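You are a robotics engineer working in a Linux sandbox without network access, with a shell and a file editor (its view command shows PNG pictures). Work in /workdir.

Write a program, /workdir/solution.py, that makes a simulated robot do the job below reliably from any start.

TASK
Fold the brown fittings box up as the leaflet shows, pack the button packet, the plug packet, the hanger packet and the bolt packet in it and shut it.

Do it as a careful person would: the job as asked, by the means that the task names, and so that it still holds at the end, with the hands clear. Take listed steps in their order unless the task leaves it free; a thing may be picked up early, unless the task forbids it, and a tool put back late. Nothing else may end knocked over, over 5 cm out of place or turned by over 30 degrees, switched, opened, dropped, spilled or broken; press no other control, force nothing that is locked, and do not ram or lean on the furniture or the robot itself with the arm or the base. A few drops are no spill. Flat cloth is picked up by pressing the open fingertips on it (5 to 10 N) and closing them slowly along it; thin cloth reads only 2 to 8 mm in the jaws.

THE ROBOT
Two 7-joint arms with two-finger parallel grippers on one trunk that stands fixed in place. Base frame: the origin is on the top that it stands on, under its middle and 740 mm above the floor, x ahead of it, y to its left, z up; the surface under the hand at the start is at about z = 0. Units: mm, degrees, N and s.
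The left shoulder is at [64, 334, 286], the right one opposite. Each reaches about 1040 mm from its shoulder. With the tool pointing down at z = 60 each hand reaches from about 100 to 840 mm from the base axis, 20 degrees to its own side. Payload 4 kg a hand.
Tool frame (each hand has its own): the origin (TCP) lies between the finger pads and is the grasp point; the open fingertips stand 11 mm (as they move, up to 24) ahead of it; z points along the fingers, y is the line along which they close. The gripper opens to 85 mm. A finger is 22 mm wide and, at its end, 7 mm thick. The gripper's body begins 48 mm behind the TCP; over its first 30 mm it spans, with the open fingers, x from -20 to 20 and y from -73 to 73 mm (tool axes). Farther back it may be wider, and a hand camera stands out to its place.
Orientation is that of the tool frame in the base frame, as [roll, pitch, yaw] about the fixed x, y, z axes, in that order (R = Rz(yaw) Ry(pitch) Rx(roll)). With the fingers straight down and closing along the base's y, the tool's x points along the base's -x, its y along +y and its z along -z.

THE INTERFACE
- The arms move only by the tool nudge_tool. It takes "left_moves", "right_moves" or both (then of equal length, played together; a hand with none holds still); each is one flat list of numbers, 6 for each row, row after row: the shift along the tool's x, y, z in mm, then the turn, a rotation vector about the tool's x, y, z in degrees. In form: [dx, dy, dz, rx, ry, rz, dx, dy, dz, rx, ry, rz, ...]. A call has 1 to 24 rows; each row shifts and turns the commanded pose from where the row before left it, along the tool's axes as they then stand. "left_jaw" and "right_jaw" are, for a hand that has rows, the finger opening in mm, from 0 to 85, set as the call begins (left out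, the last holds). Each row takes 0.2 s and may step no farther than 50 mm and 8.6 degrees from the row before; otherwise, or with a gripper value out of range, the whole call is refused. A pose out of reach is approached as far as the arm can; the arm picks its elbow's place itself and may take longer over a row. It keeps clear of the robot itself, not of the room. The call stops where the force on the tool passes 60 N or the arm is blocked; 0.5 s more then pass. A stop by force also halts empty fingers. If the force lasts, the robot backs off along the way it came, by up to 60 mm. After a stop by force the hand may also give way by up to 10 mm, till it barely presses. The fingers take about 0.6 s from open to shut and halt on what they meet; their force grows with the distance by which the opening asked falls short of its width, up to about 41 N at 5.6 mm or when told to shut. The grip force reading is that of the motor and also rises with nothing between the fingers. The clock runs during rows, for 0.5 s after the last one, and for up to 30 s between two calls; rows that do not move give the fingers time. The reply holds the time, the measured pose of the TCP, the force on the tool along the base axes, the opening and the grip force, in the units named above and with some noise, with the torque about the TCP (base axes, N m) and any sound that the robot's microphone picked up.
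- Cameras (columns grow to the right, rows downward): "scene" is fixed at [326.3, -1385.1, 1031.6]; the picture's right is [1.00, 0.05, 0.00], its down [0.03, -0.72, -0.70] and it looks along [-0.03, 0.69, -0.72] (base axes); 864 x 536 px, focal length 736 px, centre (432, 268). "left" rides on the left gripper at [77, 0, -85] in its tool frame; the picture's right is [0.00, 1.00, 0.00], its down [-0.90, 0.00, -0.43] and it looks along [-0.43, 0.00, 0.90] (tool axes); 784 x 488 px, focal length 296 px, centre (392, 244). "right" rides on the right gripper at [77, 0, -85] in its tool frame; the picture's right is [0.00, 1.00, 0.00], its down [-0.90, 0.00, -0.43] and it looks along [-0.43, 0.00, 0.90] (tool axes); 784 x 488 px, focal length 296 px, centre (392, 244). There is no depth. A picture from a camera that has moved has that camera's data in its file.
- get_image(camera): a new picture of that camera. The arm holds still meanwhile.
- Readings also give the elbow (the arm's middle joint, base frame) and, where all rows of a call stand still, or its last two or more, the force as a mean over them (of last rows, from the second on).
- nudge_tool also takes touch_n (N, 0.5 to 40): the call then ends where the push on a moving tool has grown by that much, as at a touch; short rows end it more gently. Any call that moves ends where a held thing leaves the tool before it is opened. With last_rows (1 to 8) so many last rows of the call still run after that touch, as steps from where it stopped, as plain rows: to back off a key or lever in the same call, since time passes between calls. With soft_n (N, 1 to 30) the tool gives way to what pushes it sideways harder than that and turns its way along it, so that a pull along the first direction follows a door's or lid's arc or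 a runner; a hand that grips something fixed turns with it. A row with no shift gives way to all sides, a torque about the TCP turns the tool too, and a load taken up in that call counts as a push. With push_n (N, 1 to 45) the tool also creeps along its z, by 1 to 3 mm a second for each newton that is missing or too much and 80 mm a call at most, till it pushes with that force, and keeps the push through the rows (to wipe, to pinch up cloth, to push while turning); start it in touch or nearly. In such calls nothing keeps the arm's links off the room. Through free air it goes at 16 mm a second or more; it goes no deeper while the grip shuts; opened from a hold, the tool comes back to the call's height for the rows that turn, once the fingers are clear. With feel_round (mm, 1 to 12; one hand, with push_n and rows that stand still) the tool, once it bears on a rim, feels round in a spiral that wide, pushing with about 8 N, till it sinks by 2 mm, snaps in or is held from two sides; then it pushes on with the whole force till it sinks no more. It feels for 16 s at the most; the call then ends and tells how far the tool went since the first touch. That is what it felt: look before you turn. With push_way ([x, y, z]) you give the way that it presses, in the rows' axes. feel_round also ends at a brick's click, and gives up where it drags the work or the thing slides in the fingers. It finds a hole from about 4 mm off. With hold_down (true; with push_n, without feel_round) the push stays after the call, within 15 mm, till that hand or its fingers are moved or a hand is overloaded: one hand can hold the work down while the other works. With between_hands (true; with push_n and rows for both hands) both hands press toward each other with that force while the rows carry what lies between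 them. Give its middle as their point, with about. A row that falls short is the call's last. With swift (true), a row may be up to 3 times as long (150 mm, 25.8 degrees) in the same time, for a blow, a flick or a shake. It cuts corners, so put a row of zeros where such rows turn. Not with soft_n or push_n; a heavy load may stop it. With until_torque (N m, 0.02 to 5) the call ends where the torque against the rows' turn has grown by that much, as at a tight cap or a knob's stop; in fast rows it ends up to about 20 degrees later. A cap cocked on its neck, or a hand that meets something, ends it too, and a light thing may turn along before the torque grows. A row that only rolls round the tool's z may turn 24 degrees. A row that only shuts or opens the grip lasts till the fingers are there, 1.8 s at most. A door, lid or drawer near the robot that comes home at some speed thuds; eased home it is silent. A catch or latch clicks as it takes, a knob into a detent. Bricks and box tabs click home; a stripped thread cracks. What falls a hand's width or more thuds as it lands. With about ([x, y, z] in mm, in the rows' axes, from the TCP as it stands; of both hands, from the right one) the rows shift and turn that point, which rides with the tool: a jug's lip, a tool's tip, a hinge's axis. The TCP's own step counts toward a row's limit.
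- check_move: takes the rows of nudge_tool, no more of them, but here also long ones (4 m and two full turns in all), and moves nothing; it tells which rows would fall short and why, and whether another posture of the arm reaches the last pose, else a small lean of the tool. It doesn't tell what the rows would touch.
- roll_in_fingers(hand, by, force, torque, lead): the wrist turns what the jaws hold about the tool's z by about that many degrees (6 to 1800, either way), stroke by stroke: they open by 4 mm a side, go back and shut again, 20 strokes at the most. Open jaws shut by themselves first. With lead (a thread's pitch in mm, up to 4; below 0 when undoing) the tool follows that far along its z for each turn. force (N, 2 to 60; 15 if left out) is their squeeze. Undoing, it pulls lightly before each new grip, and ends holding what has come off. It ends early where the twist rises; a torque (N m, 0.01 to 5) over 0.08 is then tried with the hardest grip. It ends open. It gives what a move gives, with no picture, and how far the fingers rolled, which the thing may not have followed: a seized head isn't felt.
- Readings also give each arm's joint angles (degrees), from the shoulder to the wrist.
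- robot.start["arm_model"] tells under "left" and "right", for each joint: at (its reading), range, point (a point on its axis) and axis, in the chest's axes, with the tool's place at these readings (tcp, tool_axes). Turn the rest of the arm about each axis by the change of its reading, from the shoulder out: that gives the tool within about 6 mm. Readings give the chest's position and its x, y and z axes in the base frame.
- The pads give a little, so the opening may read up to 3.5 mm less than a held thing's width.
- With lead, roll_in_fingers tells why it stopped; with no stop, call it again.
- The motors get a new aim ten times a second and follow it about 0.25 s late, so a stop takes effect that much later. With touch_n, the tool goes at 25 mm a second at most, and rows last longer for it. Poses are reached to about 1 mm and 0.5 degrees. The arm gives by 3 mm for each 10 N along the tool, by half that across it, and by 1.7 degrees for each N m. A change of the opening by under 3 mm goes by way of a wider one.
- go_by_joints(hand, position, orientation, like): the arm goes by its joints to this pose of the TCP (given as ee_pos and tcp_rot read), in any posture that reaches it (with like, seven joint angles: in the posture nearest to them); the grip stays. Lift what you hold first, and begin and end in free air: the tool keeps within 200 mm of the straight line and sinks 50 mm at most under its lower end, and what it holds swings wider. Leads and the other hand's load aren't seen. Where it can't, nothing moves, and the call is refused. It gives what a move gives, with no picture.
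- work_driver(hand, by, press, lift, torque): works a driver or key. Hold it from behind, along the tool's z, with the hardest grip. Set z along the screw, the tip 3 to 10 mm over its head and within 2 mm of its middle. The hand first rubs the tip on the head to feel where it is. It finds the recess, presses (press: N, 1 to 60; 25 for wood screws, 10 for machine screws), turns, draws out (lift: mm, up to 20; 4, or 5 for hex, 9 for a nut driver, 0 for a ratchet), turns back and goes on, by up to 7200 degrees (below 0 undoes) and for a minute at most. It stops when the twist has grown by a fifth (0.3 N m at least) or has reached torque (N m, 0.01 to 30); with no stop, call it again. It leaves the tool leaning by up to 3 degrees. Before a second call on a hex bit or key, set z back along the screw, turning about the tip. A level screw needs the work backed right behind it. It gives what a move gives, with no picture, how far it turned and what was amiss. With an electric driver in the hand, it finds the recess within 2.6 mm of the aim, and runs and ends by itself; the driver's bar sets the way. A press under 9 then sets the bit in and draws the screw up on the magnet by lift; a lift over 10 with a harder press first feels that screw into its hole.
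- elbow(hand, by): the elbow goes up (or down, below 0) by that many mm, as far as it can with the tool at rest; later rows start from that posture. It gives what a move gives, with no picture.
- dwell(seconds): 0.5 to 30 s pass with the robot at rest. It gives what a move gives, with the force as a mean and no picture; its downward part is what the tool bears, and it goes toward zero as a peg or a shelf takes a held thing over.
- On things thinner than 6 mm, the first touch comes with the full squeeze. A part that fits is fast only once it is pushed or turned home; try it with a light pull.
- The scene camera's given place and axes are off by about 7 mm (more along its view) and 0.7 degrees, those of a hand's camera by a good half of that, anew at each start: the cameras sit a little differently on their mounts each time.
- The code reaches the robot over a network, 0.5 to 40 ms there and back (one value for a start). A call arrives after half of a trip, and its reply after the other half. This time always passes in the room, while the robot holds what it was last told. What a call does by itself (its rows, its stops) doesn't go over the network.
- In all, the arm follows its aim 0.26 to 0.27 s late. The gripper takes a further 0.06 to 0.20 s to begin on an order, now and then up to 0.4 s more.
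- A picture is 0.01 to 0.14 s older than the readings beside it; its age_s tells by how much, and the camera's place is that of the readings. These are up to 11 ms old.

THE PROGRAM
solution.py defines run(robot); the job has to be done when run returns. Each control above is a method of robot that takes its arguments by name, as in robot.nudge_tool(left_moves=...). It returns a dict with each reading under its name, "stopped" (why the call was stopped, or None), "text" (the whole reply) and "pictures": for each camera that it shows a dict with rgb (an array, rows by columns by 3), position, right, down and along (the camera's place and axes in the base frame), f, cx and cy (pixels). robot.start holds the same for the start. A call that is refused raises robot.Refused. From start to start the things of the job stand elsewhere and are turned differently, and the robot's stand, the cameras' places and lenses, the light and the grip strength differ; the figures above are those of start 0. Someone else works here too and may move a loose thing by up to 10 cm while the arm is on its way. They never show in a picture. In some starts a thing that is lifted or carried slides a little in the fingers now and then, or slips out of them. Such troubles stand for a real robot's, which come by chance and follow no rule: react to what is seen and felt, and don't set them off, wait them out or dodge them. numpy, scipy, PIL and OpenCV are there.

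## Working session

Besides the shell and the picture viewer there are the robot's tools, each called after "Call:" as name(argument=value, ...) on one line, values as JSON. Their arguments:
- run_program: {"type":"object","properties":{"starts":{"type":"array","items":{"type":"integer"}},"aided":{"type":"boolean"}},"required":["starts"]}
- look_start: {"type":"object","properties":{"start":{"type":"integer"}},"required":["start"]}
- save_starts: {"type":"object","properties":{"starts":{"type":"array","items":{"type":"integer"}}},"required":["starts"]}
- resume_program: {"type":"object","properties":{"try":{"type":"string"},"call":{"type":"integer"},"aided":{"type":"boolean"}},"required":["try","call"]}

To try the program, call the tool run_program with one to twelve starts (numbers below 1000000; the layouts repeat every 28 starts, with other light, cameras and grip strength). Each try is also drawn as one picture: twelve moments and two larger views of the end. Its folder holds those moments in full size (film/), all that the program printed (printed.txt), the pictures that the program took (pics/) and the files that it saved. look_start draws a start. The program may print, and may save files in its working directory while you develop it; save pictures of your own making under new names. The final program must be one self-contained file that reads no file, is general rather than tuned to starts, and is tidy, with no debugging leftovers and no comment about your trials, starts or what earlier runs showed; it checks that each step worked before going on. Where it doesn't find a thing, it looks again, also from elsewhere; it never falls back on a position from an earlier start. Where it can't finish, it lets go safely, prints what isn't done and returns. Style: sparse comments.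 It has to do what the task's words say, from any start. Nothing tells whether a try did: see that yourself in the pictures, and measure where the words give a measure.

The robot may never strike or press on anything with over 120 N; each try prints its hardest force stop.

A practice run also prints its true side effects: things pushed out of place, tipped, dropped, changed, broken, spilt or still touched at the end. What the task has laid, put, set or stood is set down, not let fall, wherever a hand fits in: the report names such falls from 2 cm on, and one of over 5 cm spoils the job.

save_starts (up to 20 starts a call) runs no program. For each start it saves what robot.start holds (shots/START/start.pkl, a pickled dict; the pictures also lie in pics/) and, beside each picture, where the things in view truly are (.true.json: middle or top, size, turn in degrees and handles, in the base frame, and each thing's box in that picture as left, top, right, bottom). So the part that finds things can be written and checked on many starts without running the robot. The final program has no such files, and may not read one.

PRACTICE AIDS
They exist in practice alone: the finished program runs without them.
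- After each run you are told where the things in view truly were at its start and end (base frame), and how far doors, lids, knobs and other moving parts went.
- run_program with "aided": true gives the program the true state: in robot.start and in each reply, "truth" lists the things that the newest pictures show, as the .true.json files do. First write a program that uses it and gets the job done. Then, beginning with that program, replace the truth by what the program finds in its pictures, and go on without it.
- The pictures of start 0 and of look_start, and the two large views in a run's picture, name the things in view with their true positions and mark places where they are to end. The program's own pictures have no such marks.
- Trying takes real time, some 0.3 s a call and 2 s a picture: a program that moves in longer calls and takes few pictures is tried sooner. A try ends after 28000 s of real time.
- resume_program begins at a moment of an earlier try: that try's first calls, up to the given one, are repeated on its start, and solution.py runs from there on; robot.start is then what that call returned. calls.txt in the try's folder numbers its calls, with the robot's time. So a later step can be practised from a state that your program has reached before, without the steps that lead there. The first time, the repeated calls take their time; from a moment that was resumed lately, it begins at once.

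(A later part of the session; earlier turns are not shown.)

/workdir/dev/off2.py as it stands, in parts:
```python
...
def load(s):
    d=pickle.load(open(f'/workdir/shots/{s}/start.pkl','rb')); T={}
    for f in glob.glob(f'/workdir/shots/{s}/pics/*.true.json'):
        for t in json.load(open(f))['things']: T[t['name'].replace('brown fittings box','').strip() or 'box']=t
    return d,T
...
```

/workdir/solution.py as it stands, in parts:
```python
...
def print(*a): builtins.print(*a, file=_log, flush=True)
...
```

```bash
cd /workdir && for r in 041 042 049 050; do d=$(ls -d runs/${r}_*); echo == $d; cut -c1-170 $d/log.txt | grep -v '^STOP stopped in row.*as was asked' | sed -E 's/ +/ /g' ; done
```

```text
== runs/041_start27
hold tip -0 -51 6 e 0 0 0 F 3 8 40 w 0.0 lfe=80 ls=75 rfe=82 rs=78 box 300 -38 2 -180 0
jump left [ 29.5 26.4 -0. 110.5 -0.8 44.1 -28.9] [ 29.6 26.4 0.2 110.4 -0.7 44.2 -28.9]
(0, 0, 4, 8, 13, 18, 24, 30, 37, 44, 50, 55) tip -90 -133 72 e -7 -1 0 F -12 -1 0 w 0.2 fw=55 iw=1 lfe=80 ls=75 rfe=82 rs=78 wt=3 box 299 -37 1 -179 0
rel tip -105 -201 72 e -0 -1 2 F 0 -1 1 w 0.2 fw=22 iw=1 lfe=80 ls=75 rfe=82 rs=78 wt=1 box 299 -37 1 -179 0
jump right [ 38.9 27. 2.5 107.2 -1.4 45.8 -125.7]
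pinch side tip -87 41 31 e -0 1 0 F -0 0 1 w 3.2 fw=18 iw=1 lfe=80 ls=89 rs=77 wt=1 box 300 -34 2 -180 0
up tip 1 -107 80 e 1 -1 2 F -0 -1 -2 w 0.2 fw=76 iw=5 lfe=89 ls=90 rfe=85 rs=76 wt=5 box 300 -35 2 -179 0
0 tip -0 -90 80 e -0 -0 1 F 1 -1 -0 w 0.2 fw=87 iw=5 lfe=89 ls=90 rfe=89 rs=76 wt=5 box 300 -35 2 -180 0
20 tip 0 -81 79 e 1 -1 1 F -1 -2 0 w 0.2 fw=90 iw=6 lfe=90 ls=90 rfe=91 rs=76 wt=8 box 300 -36 2 -179 0
40 tip 0 -73 77 e 0 -1 3 F 1 -5 5 w 0.2 fw=91 iw=12 lfe=90 ls=90 rfe=93 rs=76 wt=16 box 300 -36 2 -179 0
60 tip 0 -63 71 e 0 -3 2 F 1 -5 4 w 0.2 fw=91 iw=12 lfe=92 ls=90 rfe=99 rs=77 wt=39 box 300 -37 2 -179 0
75 tip -0 -53 67 e -0 -1 2 F 1 -4 5 w 0.2 fw=91 iw=12 lfe=95 ls=90 rfe=104 rs=80 wt=56 box 300 -38 2 -179 0
90 tip -0 -51 62 e -0 -2 3 F 1 -5 8 w 0.2 fw=91 iw=12 lfe=99 ls=90 rfe=107 rs=83 wt=68 box 300 -38 2 -179 0
105 tip -0 -50 55 e -0 -0 4 F 0 -4 8 w 0.2 fw=91 iw=11 lfe=100 ls=90 rfe=107 rs=90 wt=84 box 300 -38 2 -179 0
rel tip -1 -195 89 e -1 1 1 F 1 1 0 w 0.2 fw=51 iw=2 lfe=87 ls=90 rfe=82 rs=78 wt=47 box 300 -34 2 -180 0
start tip -0 -171 58 e 0 -0 2 F 0 0 0 w 55.1 fw=51 iw=2 lfe=87 ls=90 rfe=82 rs=78 wt=47 box 300 -34 2 -180 0
-140 tip -0 -116 58 e -0 -0 2 F -0 -1 -0 w 55.1 fw=62 iw=2 lfe=88 ls=90 rfe=82 rs=78 wt=51 box 300 -35 2 -180 0
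-115 tip -0 -91 58 e 0 0 2 F -1 -1 0 w 55.1 fw=78 iw=2 lfe=89 ls=90 rfe=86 rs=76 wt=54 box 300 -35 2 -180 0
-100 tip 1 -76 58 e 1 -0 2 F 1 -1 0 w 55.1 fw=86 iw=2 lfe=89 ls=90 rfe=95 rs=76 wt=54 box 300 -35 2 -180 0
-90 tip 1 -66 58 e 1 -0 2 F 0 -0 0 w 55.1 fw=90 iw=3 lfe=90 ls=90 rfe=102 rs=78 wt=56 box 300 -35 2 -180 0
-83.7 tip 0 -60 57 e 0 -1 1 F 0 -0 1 w 55.1 fw=90 iw=3 lfe=90 ls=90 rfe=103 rs=79 wt=58 box 300 -35 2 -180 0
(48, 42, 30) tip 1 -62 54 e 0 -0 2 F 1 -0 2 w 48.7 fw=88 iw=6 lfe=90 ls=90 rfe=103 rs=82 wt=69 box 300 -35 2 -180 0
(44, 42, 20) tip -0 -62 51 e -0 0 3 F -1 -0 2 w 43.7 fw=88 iw=9 lfe=90 ls=90 rfe=102 rs=86 wt=78 box 300 -34 2 -180 0
STOP stopped in row 1 (left hand): the held thing left the tool; the commanded pose is now the measured one
(44, 42, 10) tip 1 -60 46 e 1 -3 1 F 1 -7 6 w 36.7 fw=90 iw=9 lfe=90 ls=90 rfe=100 rs=89 wt=85 box 300 -37 2 -179 0
(40, 40, 3) tip 0 -60 42 e 0 -1 2 F 0 -4 5 w 40.1 fw=90 iw=10 lfe=90 ls=90 rfe=97 rs=90 wt=91 box 300 -36 2 -179 0
STOP stopped in row 3 (left hand): the held thing left the tool; the commanded pose is now the measured one
(34, 33, 3) tip -1 -62 37 e -0 1 3 F 0 -2 8 w 35.8 fw=90 iw=15 lfe=90 ls=90 rfe=91 rs=90 wt=98 box 300 -37 2 -180 0
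(26, 27, 3) tip -1 -66 32 e -1 1 3 F -1 -3 9 w 27.4 fw=90 iw=37 lfe=90 ls=90 rfe=90 rs=90 wt=98 box 300 -38 2 -179 0
(18, 22, 2) tip -1 -69 27 e -1 1 4 F 2 -5 13 w 20.1 fw=90 iw=59 lfe=90 ls=90 rfe=90 rs=90 wt=98 box 300 -38 2 -179 0
(12, 20, 0) tip -1 -69 27 e -1 4 6 F 1 -2 15 w 19.7 fw=90 iw=59 lfe=90 ls=90 rfe=90 rs=90 wt=98 box 300 -38 2 -179 0
(0, 20, 0) tip -1 -70 27 e -1 5 6 F 1 1 17 w 19.7 fw=90 iw=60 lfe=90 ls=90 rfe=90 rs=90 wt=98 box 300 -38 2 -179 0
open tip -1 -69 21 e -1 5 0 F -1 3 2 w 25.6 fw=89 iw=57 lfe=90 ls=90 rfe=90 rs=90 wt=96 box 300 -36 2 -180 0
up tip -0 -87 96 e -0 -12 -4 F 0 -0 0 w 25.4 fw=52 iw=32 lfe=87 ls=90 rfe=82 rs=78 wt=57 box 300 -37 2 -180 0
== runs/042_start27
0 tip 0 -61 42 e 0 0 0 F -0 -4 6 w 40.2 fw=90 iw=10 lfe=90 ls=90 rfe=97 rs=90 wt=91 box 300 -36 2 -179 0
STOP stopped in row 5 (left hand): the held thing left the tool; the commanded pose is now the measured one
(37, 24, 0) tip -0 -63 25 e -0 -0 1 F -0 -1 4 w 38.2 fw=90 iw=33 lfe=90 ls=90 rfe=90 rs=90 wt=98 box 300 -36 2 -180 0
STOP stopped in row 4 (left hand): the held thing left the tool; the commanded pose is now the measured one
(33, 8, 0) tip -0 -65 8 e -0 -0 0 F 0 -1 1 w 32.9 fw=89 iw=54 lfe=90 ls=90 rfe=90 rs=90 wt=97 box 300 -37 2 -180 0
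STOP stopped in row 4 (left hand): the held thing left the tool; the commanded pose is now the measured one
(25, 7, -2) tip 0 -69 7 e 0 -1 -0 F 1 -2 0 w 26.0 fw=89 iw=64 lfe=90 ls=90 rfe=90 rs=90 wt=96 box 301 -36 2 -180 0
(17, 7, -3) tip -0 -73 8 e -0 -0 1 F 1 -2 0 w 20.6 fw=89 iw=86 lfe=90 ls=90 rfe=90 rs=89 wt=81 box 301 -35 2 180 0
(12, 7, -3) tip 0 -75 7 e 0 0 0 F 1 -1 4 w 14.7 fw=89 iw=102 lfe=90 ls=90 rfe=90 rs=89 wt=72 box 301 -35 2 -180 0
(8, 7, -3) tip 0 -77 8 e 0 -0 0 F 2 -2 4 w 9.8 fw=90 iw=108 lfe=90 ls=90 rfe=90 rs=88 wt=72 box 301 -36 2 -180 1
(0, 7, -3) tip 0 -77 8 e 0 -1 0 F 3 -0 4 w 9.6 bw=-1 fw=90 iw=107 lfe=90 ls=90 rfe=90 rs=88 wt=73 box 301 -36 3 -180 1
(10, 7, -3) tip 0 -76 7 e 0 -0 -0 F -1 -2 -1 w 11.3 fw=90 iw=103 lfe=90 ls=90 rfe=90 rs=88 wt=76 box 300 -37 2 -179 0
open tip -0 -76 7 e -0 0 -0 F -0 -0 1 w 24.9 fw=90 iw=102 lfe=90 ls=90 rfe=90 rs=89 wt=77 box 300 -36 2 -180 0
up tip -1 -87 98 e -0 -10 -2 F 0 -1 -0 w 24.9 fw=90 iw=101 lfe=90 ls=90 rfe=90 rs=89 wt=78 box 300 -36 2 -180 0
== runs/049_start27
jump right [ 37.7 10.4 -0. 123.1 0. 46.5 -127.4] [ 40.1 10.2 3.1 123.3 -0.9 46.3 -126.2]
jump left [ 30. 15.2 0. 133. -56.8 28.9 -70.2] [ 29.8 15.2 -0.2 133. -56.7 28.8 -70.2]
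hold tip -1 184 7 e 0 0 0 F 4 -9 42 w 0.2 iw=92 lbe=87 llw=91 ls=90 lf=66 rbe=88 rs=89 box 299 186 2 -180 0
[299. 186. 0.] [-100. -0.5 0. ]
jump right [ 72. 13.3 -1.9 130.5 14.5 34.9 -175.5]
lift tip 88 246 33 e 4 1 0 F 9 2 3 w 41.6 iw=92 lbe=87 llw=91 ls=90 lf=66 rbe=88 rlw=44 rs=89 box 299 184 2 -179 0
rel tip 112 245 5 e -0 -0 -0 F 1 -0 0 w 40.0 iw=92 lbe=87 llw=91 ls=90 lf=66 rbe=88 rlw=18 rs=89 box 299 184 2 -179 0
2nd tip 32 244 20 e -1 -1 3 F 1 -1 5 w 40.0 iw=92 lbe=87 llw=91 ls=90 lf=66 rbe=88 rlw=146 rs=89 box 299 184 2 -179 0
done tip 81 245 92 e -0 -0 0 F 1 0 1 w 40.0 iw=92 lbe=87 llw=91 ls=90 lf=66 rbe=88 rlw=86 rs=89 box 299 184 2 -179 0
hold tip -2 -81 55 e 0 0 0 F 1 -1 15 w 0.2 fw=90 iw=92 lbe=87 ls=90 lf=66 rbe=88 rlw=86 rs=89 wt=87 box 299 184 2 -179 0
fw=90 iw=92 lbe=87 ls=90 lf=66 rbe=88 rlw=86 rs=89 wt=87 box 299 184 2 -179 0
jump right [ 43.5 28.6 2.2 103.8 -1.5 47.6 -130.1]
pinch tip -82 228 27 e -0 3 1 F -2 2 0 w 2.7 fw=90 iw=92 lbe=87 llw=91 ls=90 lf=66 rs=89 wt=87 box 298 185 2 -179 0
lifted tip -82 140 130 e 0 4 4 F -2 6 6 w 3.2 bw=49 fw=90 iw=92 lbe=87 llw=90 ls=90 l=10 lf=66 rs=89 wt=87 box 298 185 2 -179 0
rel tip -81 140 131 e 0 4 4 F 0 0 1 w 30.4 bw=11 fw=90 iw=92 lbe=87 llw=90 ls=90 l=-3 rbe=88 rs=89 wt=87 box 298 185 2 -180 0
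jump right [ 14.1 4. 0.3 131.5 -28.9 43.7 7.6]
under tip -1 286 12 e -1 1 1 F 0 2 1 w 0.2 fw=90 iw=92 lbe=87 llw=90 ls=90 l=-2 lf=87 rlw=86 rs=89 wt=87 box 298 185 2 -180 0
20 tip -0 261 63 e -0 -1 1 F 1 2 1 w 0.2 bw=25 fw=90 iw=92 llw=90 ls=90 l=3 lf=81 rlw=86 rs=89 wt=87 box 298 185 2 -180 0
50 tip 0 207 141 e 0 -1 1 F -1 0 0 w 0.2 fw=90 iw=92 lbe=87 llw=90 ls=90 l=9 lf=66 rlw=86 rs=89 wt=87 box 298 185 2 -180 0
88 tip 1 96 182 e 1 0 -1 F 0 1 -1 w 0.2 bw=81 fw=90 iw=92 llw=90 ls=90 l=10 lf=66 rlw=86 rs=89 wt=87 box 298 185 2 -180 0
('l', 15) tip -0 58 170 e -0 -0 0 F -0 1 0 w 0.2 bw=90 fw=90 iw=92 llw=90 ls=90 l=14 lf=65 rlw=86 rs=89 wt=87 box 298 185 2 -180 0
('l', 30) tip 1 29 159 e 1 -0 0 F 0 2 -0 w 0.2 bw=90 fw=90 iw=92 llw=90 ls=90 l=29 lf=65 rlw=86 rs=89 wt=87 box 298 185 2 -180 0
('l', 45) tip 0 5 141 e 1 0 0 F 0 1 1 w 0.2 bw=90 fw=90 iw=92 llw=90 ls=90 l=43 lf=65 rlw=86 rs=89 wt=87 box 298 185 2 -180 0
bw=90 fw=90 iw=92 llw=90 ls=90 l=43 lf=65 rlw=86 rs=89 wt=87 box 298 185 2 -180 0
== runs/050_start27
out tip 1 -135 68 e 0 0 -4 F 1 1 0 w 0.2 bw=90 fw=90 iw=92 llw=90 ls=90 l=43 lf=65 rfe=90 rlw=86 wt=87 box 298 185 2 -180 0
('g', 40) tip 0 17 116 e 0 1 -0 F 1 1 1 w 0.0 bw=90 fw=90 iw=92 llw=90 l=48 lf=65 rbe=90 rfe=90 rlw=86 wt=87 box 298 185 2 -180 0
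('g', 32) tip -0 17 101 e -0 0 -0 F 0 0 1 w 0.0 bw=90 fw=90 iw=92 llw=90 l=56 lf=65 rbe=90 rfe=90 rlw=87 wt=87 box 298 186 2 -180 0
('g', 25) tip 0 17 90 e 0 0 0 F 0 -0 2 w 0.0 bw=90 fw=90 iw=92 llw=90 l=63 lf=65 rbe=90 rfe=90 rlw=87 wt=87 box 298 186 2 -180 0
-100 tip 0 -99 82 e 0 2 -4 F -1 -1 -1 w 0.2 bw=90 fw=90 iw=92 llw=90 l=63 lf=66 rbe=90 rfe=90 rlw=87 wt=87 box 298 186 2 -180 0
-90 tip -0 -90 80 e -0 0 -5 F -1 -3 -0 w 0.2 bw=90 fw=90 iw=92 llw=90 l=60 lf=79 rbe=90 rfe=90 rlw=87 wt=87 box 298 186 2 -180 0
-82 tip -0 -81 81 e -1 1 -5 F 1 -3 -2 w 0.2 bw=90 fw=90 iw=92 llw=90 l=60 lf=95 rbe=90 rfe=90 rlw=87 wt=87 box 298 186 2 -180 0
bw=90 fw=90 iw=92 llw=90 l=60 lf=95 rbe=90 rfe=90 rlw=87 wt=87 box 298 186 2 -180 0
('g', 21) tip 0 17 84 e 0 1 0 F -1 1 2 w 0.0 bw=89 fw=90 iw=92 llw=90 l=69 lf=101 rbe=90 rfe=90 rlw=87 wt=87 box 298 186 2 -180 0
('g', 17) tip 0 16 79 e 0 -1 2 F -1 2 3 w 0.0 bw=88 fw=90 iw=92 llw=90 l=73 lf=101 rbe=90 rfe=90 rlw=88 wt=87 box 298 186 2 -180 0
('g', 13) tip 0 16 74 e 0 -0 1 F 0 2 3 w 0.0 bw=87 fw=90 iw=92 llw=90 l=78 lf=96 rbe=89 rfe=90 rlw=88 wt=87 box 298 186 2 -180 0
('g', 10) tip 0 16 70 e 0 -0 2 F 1 -0 4 w 0.0 bw=87 fw=90 iw=92 llw=90 l=82 lf=93 rbe=89 rfe=90 rlw=88 wt=87 box 298 185 2 -180 0
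bw=87 fw=90 iw=92 llw=90 l=82 lf=93 rbe=89 rfe=90 rlw=88 wt=87 box 298 185 2 -180 0
('g', 7) tip 1 17 66 e 1 0 1 F -0 -0 3 w 0.0 bw=87 fw=90 iw=92 lbe=89 llw=90 l=85 lf=92 rbe=89 rlw=88 wt=87 box 298 185 2 -180 0
('g', 4) tip 1 17 61 e 1 0 -0 F 1 -2 3 w 0.0 bw=87 fw=90 iw=92 lbe=89 llw=90 l=88 lf=90 rbe=89 rlw=88 wt=87 box 298 185 2 -180 0
('g', 2) tip 0 17 60 e 0 0 2 F -0 -0 2 w 0.0 bw=87 fw=90 iw=92 lbe=89 llw=90 l=90 lf=90 rbe=89 rlw=88 wt=87 box 298 185 2 -180 0
('g', 0) tip 1 17 57 e 1 1 1 F -1 -0 3 w 0.0 bw=88 fw=90 iw=92 lbe=89 llw=90 l=91 lf=88 rbe=90 rlw=88 wt=87 box 298 185 2 -180 0
('g', -1) tip 0 17 56 e 0 0 1 F -0 -1 3 w 0.0 bw=88 fw=90 iw=92 lbe=90 llw=90 l=93 lf=87 rbe=90 rlw=88 wt=87 box 298 185 2 -180 0
front tip 1 -53 55 e 1 0 -0 F -0 -0 1 w 0.0 fw=90 iw=92 llw=90 ls=89 l=93 lf=87 rfe=90 rlw=88 rs=89 wt=87 box 298 185 2 -180 0
front tip 1 -53 53 e 1 0 1 F -1 -1 2 w 0.0 fw=90 iw=92 llw=90 ls=90 l=94 lf=86 rfe=90 rlw=88 rs=90 wt=87 box 298 185 2 -180 0
free tip 2 -53 160 e 0 0 0 F 0 -1 -0 w 0.0 fw=90 iw=92 llw=90 ls=90 l=94 lf=86 rfe=90 rlw=88 rs=90 wt=87 box 298 185 2 -180 0
free tip 1 -53 160 e -0 0 -0 F -0 -0 -0 w 0.0 fw=90 iw=92 llw=90 ls=90 l=94 lf=86 rfe=90 rlw=88 rs=90 wt=87 box 298 185 2 -180 0
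```

```bash
cd /workdir && for r in 003 004 005 036 037 038 046 047; do d=$(ls -d runs/${r}_*|head -1); echo == $d; awk '/^def run/{p=1} p' $d/solution.py | cut -c1-260; done; grep -l 'skew=[0-9-]*[1-9]' runs/*/solution.py | head; for r in 036 046 047; do d=$(ls -d runs/${r}_*); echo == $d; cut -c1-150 $d/log.txt | grep -v '^STOP stopped in row.*as was asked' | grep -v ^jump | sed -E 's/ +/ /g' | head -34; done
```

```text
== runs/003_start0
def run(robot):
    g = Rig(robot)
    print([k for k in robot.start], [m for m in dir(robot) if not m.startswith('_')])
    c = V(493,-165,133); n = V(-.707,-.707,0); u = V(.707,-.707,0)
    tilt = np.radians(28)
    N = n*np.cos(tilt)+V(0,0,1)*np.sin(tilt); up = np.cross(N,u)
    c = c + n*25
    for k,(du,dv,d) in enumerate([(0,0,230),(-105,45,135),(105,45,135),(105,-40,135),(-105,-40,135)]):
        cam = c+u*du+up*dv+N*d
        Rc = np.column_stack([u,-up,-N])
        Rt = np.column_stack([V(0,1,0),unit([-.9,0,-.43]),unit([-.43,0,.9])])
        R = Rc@Rt.T
        p = cam - R@V(77,0,-85)
        g.go('right',p,R)
        if k==0: print(g.last['text'], g.last.keys(), list(g.last.get('pictures',{})))
        g.show('right')
        g.look('right')
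        if k==0: print(g.seen['text'], g.seen.keys())
== runs/004_start4
def run(robot):
    g = Rig(robot)
    B = Box((182.3,-138.7),-149.4)
    def rep(h,tag=''):
        print(tag,'t',g.last['time'],'p',B.loc(g.pose(h)[0]),'cmd',B.loc(g.cmd[h][0]),'F',B.R.T@g.force(h),'w',g.last[h+'_gripper_width'],angles(g.last))
    Rr = frame(B.d(-.3,-.35,-1), x=B.d(1,1,0))
    g.go('right',B.p(55,50,100)-Rr[:,2]*24,Rr,jaw=0); g.show('right')
    g.go('right',B.p(55,50,20)-Rr[:,2]*24)
    g.go('right',B.p(55,50,0)-Rr[:,2]*24,step=2,touch_n=3); rep('right'); print(g.last['text'][-300:])
    g.play({'right':[g.cmd['right']]*4},push_n=15,hold_down=True); rep('right')
    Rl = frame(B.d(0.15,0,-1), x=B.d(0,-1,0))
    tip = lambda x,y,z: B.p(x,y,z)-Rl[:,2]*24
    g.go('left',tip(-160,-20,100),Rl,jaw=0); g.show('left')
    g.look('scene')
    g.go('left',tip(-160,-20,10))
    g.go('left',tip(-160,-20,-5),step=1,touch_n=2); rep('left','table')
    z0 = g.pose('left')[0][2]+Rl[2,2]*24
    g.go('left',tip(-160,-20,z0+.5)); rep('left')
    g.go('left',tip(-140,-20,z0+.5),step=1,touch_n=3); rep('left','edge')
    x0 = B.loc(g.pose('left')[0]+Rl[:,2]*24)[0]
    for a in range(0,50,5):
        r=52.5
        g.go('left',tip(x0+53.3-r*np.cos(np.radians(a)),-20,z0+.5+r*np.sin(np.radians(a))),step=2); rep('left',a)
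    g.look('scene'); print(angles(g.seen)); g.look('left')
    for x in range(-115,-60,5):
        g.go('left',tip(x,-20,38),step=2); rep('left',x)
    g.look('scene'); print(angles(g.seen))
    for x in range(-70,-150,-8):
        g.go('left',tip(x,-20,38),step=2); rep('left',x)
    g.look('scene'); print(angles(g.seen))
    g.last=robot.dwell(seconds=20)
    g.look('scene'); print(angles(g.seen))
== runs/005_start1
def run(robot):
    g = Rig(robot)
    B = truebox(robot.start)
    def rep(h,tag=''):
        print(tag,'t',g.last['time'],'p',g.pose(h)[0],'err',g.pose(h)[0]-g.cmd[h][0],'F',g.force(h),'w',g.last[h+'_gripper_width'],angles(g.last))
    h='right'
    free = B.c[1]>0
    P = B.p(0,0,0) if free else B.p(0,-70,0)
    R = frame([0,0,-1], y=B.d(0,-1,0) if free else B.d(1,0,0))
    g.go(h,P+V(0,0,100),R); g.show(h)
    if free:
        for i in range(6): g.go(h,P+V(0,0,100)); rep(h,'still')
        for i in range(10): g.go(h,P+V(0,4*(i+1),100),step=2); rep(h,'step')
        for i in range(3): g.go(h,P+V(0,0,100)); rep(h,'back'); print(g.look(h)['position'])
    g.go(h,P+V(0,0,20))
    g.go(h,P+V(0,0,5),step=1,touch_n=3); rep(h,'touch')
    g.play({h:[g.cmd[h]]*6},push_n=8); rep(h,'push')
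    D = V(50,-200,0) if free else V(60,-40,0)
    for k in range(4):
        g.go(h,g.cmd[h][0]+D/4,step=4,push_n=8); rep(h,'drag')
    print(g.last['text'][-400:])
    g.look('scene'); print(angles(g.seen))
    for k in range(2):
        g.go(h,g.cmd[h][0],rot([0,0,1],-5)@g.cmd[h][1],turn=1,push_n=8); rep(h,'turn'); print(g.last[h+'_torque'])
    g.look('scene'); print(angles(g.seen))
    g.go(h,g.cmd[h][0]+V(0,0,200)); g.look(h)
== runs/036_start27
def run(robot):
    t=T(robot); g=t.g; B=t.B; h='left'
    front4(t,h,-82.5)
== runs/037_start27
def run(robot):
    t=T(robot); g=t.g; B=t.B; h='left'
    pinch_side(t,'right',-1,20)
    g.look('scene'); print(list(things(g.seen)))
    front5(t,h)
    g.look('scene')
    front3(t,h)
== runs/038_start27
def run(robot):
    t=T(robot); g=t.g; B=t.B; h='left'
    edgelift(t,h,-1)
    pinch_side(t,'right',-1,40)
    g.look('scene'); print(list(things(g.seen)))
    topover(t,h)
    g.look('scene')
    front3(t,h)
== runs/046_start27
def run(robot):
    t=T(robot); g=t.g; B=t.B; h='left'; r='right'
    t.up(h,130); R=t.F((0,.2,-1),(0,-1,0)); t.mv(h,(0,-86,130),R=R); t.hold(h,0,-80,R,15,z=57,top=90)
    p=Pad(t,r,(-81.7,225,0),(-1,0,0),cam=(0,1,0))
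    g.play({r:[g.cmd[r]]},{r:30}); p.jump(p.O(-2,110,0,-5)); p.mv(p.O(-2,26,0,-5)); g.play({r:[g.cmd[r]]},{r:0}); t.rep(r,'pinch')
    P0,R0=g.cmd[r]; H=B.p(0,81.5,1.5); ax=B.d(1,0,0)
    p.mv(*[(H+rot(ax,a)@(P0-H),rot(ax,a*.6)@R0) for a in range(5,61,5)]); t.rep(r,'lifted')
    g.play({r:[g.cmd[r]]},{r:30}); t.rep(r,'rel'); t.up(r,190)
    q=Pad(t,r,(0,0,0),(0,1,0)); g.play({r:[g.cmd[r]]},{r:0})
    Q=lambda y,z,a=20:q.O(y+6.5*cs(a),z-6.5*sn(a),0,a)
    q.jump(Q(320,170)); q.mv(Q(310,14,30),Q(280,14,30)); t.rep(r,'under')
    for a in (20,35,50,65,80,88):
        q.mv(Q(81.5+185*cs(a)+1.5,1.5+185*sn(a),30)); t.rep(r,a)
        assert np.linalg.norm(g.force(r))<15
    g.look('scene')
    for a in (5,15,30,45,55,65,70,75,80,85,88,91):
        if a==55: t.mv(h,(0,-90,80),(0,-200,150))
        q.mv(Q(81.5-120*sn(a)+1.5,56+120*cs(a),max(0,30-a/2))); t.rep(r,('l',a))
        if np.linalg.norm(g.force(r))>25: break
    g.look(r); t.wait(8)
    t.up(r,160); t.rep(r,'free'); g.look('scene'); t.wait(5); t.rep(r,'free')
    g.look(r); g.look(h)
== runs/047_start27
def run(robot):
    t=T(robot); g=t.g; B=t.B; h='left'; r='right'
    g.play({r:[g.cmd[r]]},{r:30}); t.rep(r,'rel'); t.up(r,190)
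    q=Pad(t,r,(0,0,0),(0,1,0)); g.play({r:[g.cmd[r]]},{r:0})
    Q=lambda y,z,a=20:q.O(y+6.5*cs(a),z-6.5*sn(a),0,a)
    q.jump(Q(320,170)); q.mv(Q(310,14,30),Q(280,14,30)); t.rep(r,'under')
    for a in (20,35,50,65,80,88):
        q.mv(Q(81.5+185*cs(a)+1.5,1.5+185*sn(a),30)); t.rep(r,a)
        assert np.linalg.norm(g.force(r))<15
    g.look('scene')
    for a in (5,15,30,45,55,65,70,75,80,85,88,91):
        if a==55: t.mv(h,(0,-90,80),(0,-200,150))
        q.mv(Q(81.5-120*sn(a)+1.5,56+120*cs(a),max(0,30-a/2))); t.rep(r,('l',a))
        if np.linalg.norm(g.force(r))>25: break
    g.look(r); t.wait(8)
    t.up(r,160); t.rep(r,'free'); g.look('scene'); t.wait(5); t.rep(r,'free')
    g.look(r); g.look(h)
== runs/036_start27
start tip [ -0. -176. 50.9] e [ 0. 0.2 -0.6] F [-0.6 0.2 0.9] fw=40 iw=23 lfe=86 ls=90 rfe=82 rs=76 box 300 -37 2 -179 0
in tip [ -0.2 -73.8 63.1] e [-0.2 -0.2 0.5] F [ 0.1 -3.8 5. ] fw=90 iw=37 lfe=90 ls=90 rfe=93 rs=75 box 300 -40 2 -179 0
(22, 54, 25) tip [ -0.5 -70.8 61.2] e [-0.3 1.6 2.2] F [-0.1 -0.7 10.5] fw=90 iw=52 lfe=90 ls=90 rfe=92 rs=76 box 300 -40 2 -179 0
24.7
(22, 52, 15) tip [ -1. -69.8 57.9] e [-0.9 2. 2.9] F [ 0.4 -1.9 9.1] fw=90 iw=47 lfe=90 ls=90 rfe=92 rs=77 box 300 -40 2 -179 0
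24.2
(22, 49, 6) tip [ -1.3 -70.9 53.2] e [-1.2 0.7 2.8] F [-0. -3.4 10.9] fw=90 iw=49 lfe=90 ls=90 rfe=92 rs=77 box 300 -40 2 -179 0
25.1
(22, 45, 0) tip [ -1.3 -71. 49. ] e [-1.1 0.4 3.8] F [-0.5 -4.8 12.3] fw=90 iw=53 lfe=90 ls=90 rfe=93 rs=77 box 300 -40 2 -179 0
26.9
(22, 40, 0) tip [ -1.4 -70.7 45.3] e [-1. 0.6 5.1] F [-1.4 -6.1 13.2] fw=90 iw=58 lfe=90 ls=90 rfe=93 rs=77 box 300 -40 2 -179 0
28.7
(22, 34, 0) tip [ -1.2 -70.2 38.5] e [-0.9 1. 4.3] F [ 0.9 -4.5 12.5] fw=90 iw=66 lfe=90 ls=89 rfe=92 rs=78 box 300 -40 2 -179 0
32.4
(18, 28, 0) tip [ -1.1 -72. 32.5] e [-0.8 1.2 4.1] F [ 3.4 -1.5 14.2] fw=89 iw=73 lfe=90 ls=90 rfe=90 rs=79 box 300 -39 2 -179 0
34.5
(14, 22, 0) tip [ -0.9 -72.9 25.8] e [-0.7 2.3 3.3] F [-1.4 1.1 7.2] fw=89 iw=86 lfe=90 ls=90 rfe=89 rs=80 box 300 -39 2 -179 0
35.2
(10.5, 18, 0) tip [ -0.7 -73.8 22.6] e [-0.5 3.2 4.1] F [ 1.5 2.1 11.9] fw=89 iw=92 lfe=90 ls=90 rfe=89 rs=80 box 300 -38 2 -179 0
35.2
(7, 18, 0) tip [ -0.8 -74.5 20.9] e [-0.7 2.8 2.4] F [0.9 0.1 6.7] fw=88 iw=94 lfe=90 ls=90 rfe=89 rs=81 box 300 -38 2 -179 0
35.2
(0, 18, 0) tip [ -0.9 -74.8 20.8] e [-0.8 2.6 2.3] F [0. 1.7 5.1] fw=88 iw=94 lfe=90 ls=90 rfe=89 rs=81 box 300 -38 2 -179 0
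35.2
STOP stopped in row 4 (left hand): the held thing left the tool; the commanded pose is now the measured one
open tip [ -0.4 -74.4 22.1] e [0. 0. 0.] F [-1.8 0.1 3.2] fw=88 iw=93 lfe=90 ls=90 rfe=89 rs=81 box 300 -38 2 -179 0
STOP stopped in row 3 (left hand): the held thing left the tool; the commanded pose is now the measured one
up tip [ -1.5 -77.5 75. ] e [0. 0. 0.] F [ 0.1 -0.1 1.4] fw=55 iw=74 lfe=87 ls=89 rfe=82 rs=78 box 300 -39 2 -179 0
== runs/046_start27
hold tip 2 -82 55 e 0 0 0 F 0 -1 12 w 0.2 fw=90 iw=92 lbe=87 lfe=90 ls=90 lf=102 rbe=88 rlw=99 rs=89 wt=87 box 298 183 2 -179 0
pinch tip -80 225 25 e -0 -0 -2 F -0 1 1 w 2.7 fw=90 iw=92 lfe=90 llw=95 ls=90 lf=102 rs=89 wt=87 box 298 183 2 -179 0
 NOTE right hand out of reach, approached as far as the arm can : row 12 (row 12: the arm would meet the other arm; short by 11.0 mm and 2.0 degrees)
== runs/047_start27
rel tip -80 142 131 e 0 1 0 F 0 -0 -0 w 29.7 bw=12 fw=90 iw=92 lbe=87 lfe=90 llw=94 ls=90 l=-3 rs=89 wt=87 box 298 184 2 -179 0
under tip 0 285 12 e 0 -1 1 F -0 1 -1 w 0.2 fw=90 iw=92 lfe=90 llw=94 ls=90 l=-3 lf=102 rlw=99 rs=89 wt=87 box 298 184 2 -179 0
20 tip 0 261 62 e 0 -1 0 F -1 1 0 w 0.2 fw=90 iw=92 lfe=90 llw=94 ls=90 l=2 lf=102 rlw=99 rs=89 wt=87 box 298 184 2 -179 0
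35 tip 0 240 105 e 0 -0 0 F -1 1 0 w 0.2 fw=90 iw=92 lfe=90 llw=94 ls=90 l=5 lf=102 rlw=99 rs=89 wt=87 box 298 184 2 -179 0
50 tip -0 208 140 e -0 0 0 F 0 0 -0 w 0.2 fw=90 iw=92 lfe=90 llw=94 ls=90 l=8 lf=102 rlw=99 rs=89 wt=87 box 298 184 2 -179 0
65 tip -2 166 166 e -2 -1 0 F -0 0 -0 w 0.2 fw=90 iw=92 lfe=90 llw=94 ls=90 l=10 lf=102 rlw=99 rs=89 wt=87 box 298 184 3 -179 1
80 tip -1 120 180 e -1 -1 -0 F -0 1 -1 w 0.2 fw=90 iw=92 lfe=90 llw=94 ls=90 l=10 lf=102 rlw=99 rs=89 wt=87 box 298 184 3 -179 1
88 tip -2 95 182 e -2 -0 -1 F 1 1 0 w 0.2 fw=90 iw=92 lfe=90 llw=94 ls=90 l=10 lf=102 rlw=99 rs=89 wt=87 box 298 184 2 -179 1
('l', 5) tip -2 78 173 e -2 -0 -0 F -0 1 1 w 0.2 fw=90 iw=92 lfe=90 llw=94 ls=90 l=9 lf=102 rlw=99 rs=89 wt=87 box 298 184 2 -179 0
('l', 15) tip -1 58 170 e -1 -0 0 F -1 1 0 w 0.2 fw=90 iw=92 lfe=90 llw=94 ls=90 l=14 lf=102 rlw=99 rs=89 wt=87 box 298 184 2 -179 0
('l', 30) tip -1 29 159 e -1 -1 0 F 0 1 1 w 0.2 fw=90 iw=92 lfe=90 llw=94 ls=90 l=28 lf=102 rlw=99 rs=89 wt=87 box 298 184 2 -179 0
('l', 45) tip -0 5 140 e -0 1 -0 F -0 1 2 w 0.2 fw=90 iw=92 lfe=90 llw=94 ls=90 l=43 lf=102 rlw=99 rs=89 wt=87 box 298 184 2 -179 0
('l', 55) tip -1 -9 125 e -1 0 0 F 0 0 2 w 0.2 bw=90 lbe=90 llw=94 ls=90 l=43 lf=102 rbe=90 rlw=99 rs=89 wt=87 box 298 213 2 -179 0
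('l', 65) tip 0 -19 108 e 0 -0 1 F -1 1 2 w 0.2 bw=90 iw=92 lbe=90 llw=94 l=53 lf=102 rbe=90 rlw=99 rs=89 wt=87 box 298 218 2 -179 0
('l', 70) tip -0 -23 97 e -0 0 -0 F -0 1 1 w 0.2 bw=90 iw=92 lbe=90 llw=94 l=60 lf=102 rbe=90 rlw=99 rs=89 wt=87 box 299 219 2 -179 0
('l', 75) tip -0 -25 88 e -0 1 1 F -0 -0 1 w 0.2 bw=90 iw=92 llw=94 ls=90 l=66 lf=102 rbe=90 rlw=99 rs=89 wt=87 box 299 220 2 -179 0
('l', 80) tip 0 -28 77 e 0 1 -0 F 0 0 1 w 0.2 bw=90 fw=90 iw=92 llw=94 ls=90 l=74 lf=102 rlw=99 rs=89 wt=87 box 299 220 2 -179 0
('l', 85) tip 0 -28 65 e 0 2 -1 F 0 0 0 w 0.2 bw=90 iw=92 llw=94 ls=90 l=82 lf=102 rbe=90 rlw=99 rs=89 wt=87 box 299 220 2 -179 0
('l', 88) tip -0 -29 59 e -0 1 -1 F 1 -1 1 w 0.2 bw=90 fw=90 iw=92 llw=94 ls=90 l=87 lf=102 rlw=99 rs=89 wt=87 box 299 220 2 -179 0
('l', 91) tip -0 -30 54 e -0 1 -0 F -0 -1 3 w 0.2 bw=90 fw=90 iw=92 llw=94 ls=90 l=91 lf=102 rlw=99 rs=89 wt=87 box 299 220 2 -179 0
free tip -2 -29 160 e 0 0 0 F -0 0 1 w 0.2 bw=75 fw=90 iw=92 lfe=90 llw=94 l=56 lf=102 rlw=99 rs=89 wt=87 box 299 221 2 -179 0
free tip -1 -29 160 e 0 -0 -0 F -1 1 -0 w 0.2 bw=75 fw=90 iw=92 lfe=90 llw=94 l=56 lf=102 rlw=99 rs=89 wt=87 box 299 222 2 -179 0
```

```bash
cd /workdir && python3 -c "
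import pickle
d=pickle.load(open('shots/0/start.pkl','rb'))
for j in d['arm_model']['left']['joints'] if 'joints' in d['arm_model']['left'] else []: print(j['range'])
print([k for k in d])
"; grep -n 'ear(t\|\.fold(53' runs/0[23]*/solution.py | cut -c1-250 | tail -12
```

```text
['stopped', 'text', 'time', 'left_ee_pos', 'left_tcp_rot', 'left_contact_force', 'left_torque', 'left_gripper_width', 'left_grip_force', 'left_joint angles', 'left_elbow', 'right_ee_pos', 'right_tcp_rot', 'right_contact_force', 'right_torque', 'right_gripper_width', 'right_grip_force', 'right_joint angles', 'right_elbow', 'chest position', 'chest axes', 'pictures', 'arm_model']
runs/027_start27/solution.py:184:    p=Pad(t,h,(-86.5,-20,0),(-1,0,0)); p.fold(53.3,136,38,dwell=6)
runs/027_start27/solution.py:191:    p=Pad(t,h,(86.5,-20,0),(1,0,0)); p.fold(53.3,136,38,dwell=6)
runs/027_start27/solution.py:192:    ear(t,h,1,-1); ear(t,h,-1,-1)
runs/028_start27/solution.py:208:    ear(t,h,1,-1,lean=13,dirn=-25)
runs/029_start27/solution.py:209:    ear(t,h,-1,-1,end=140,dwell=6); ear(t,h,1,-1,lean=13,dirn=-25,end=140,dwell=6)
```

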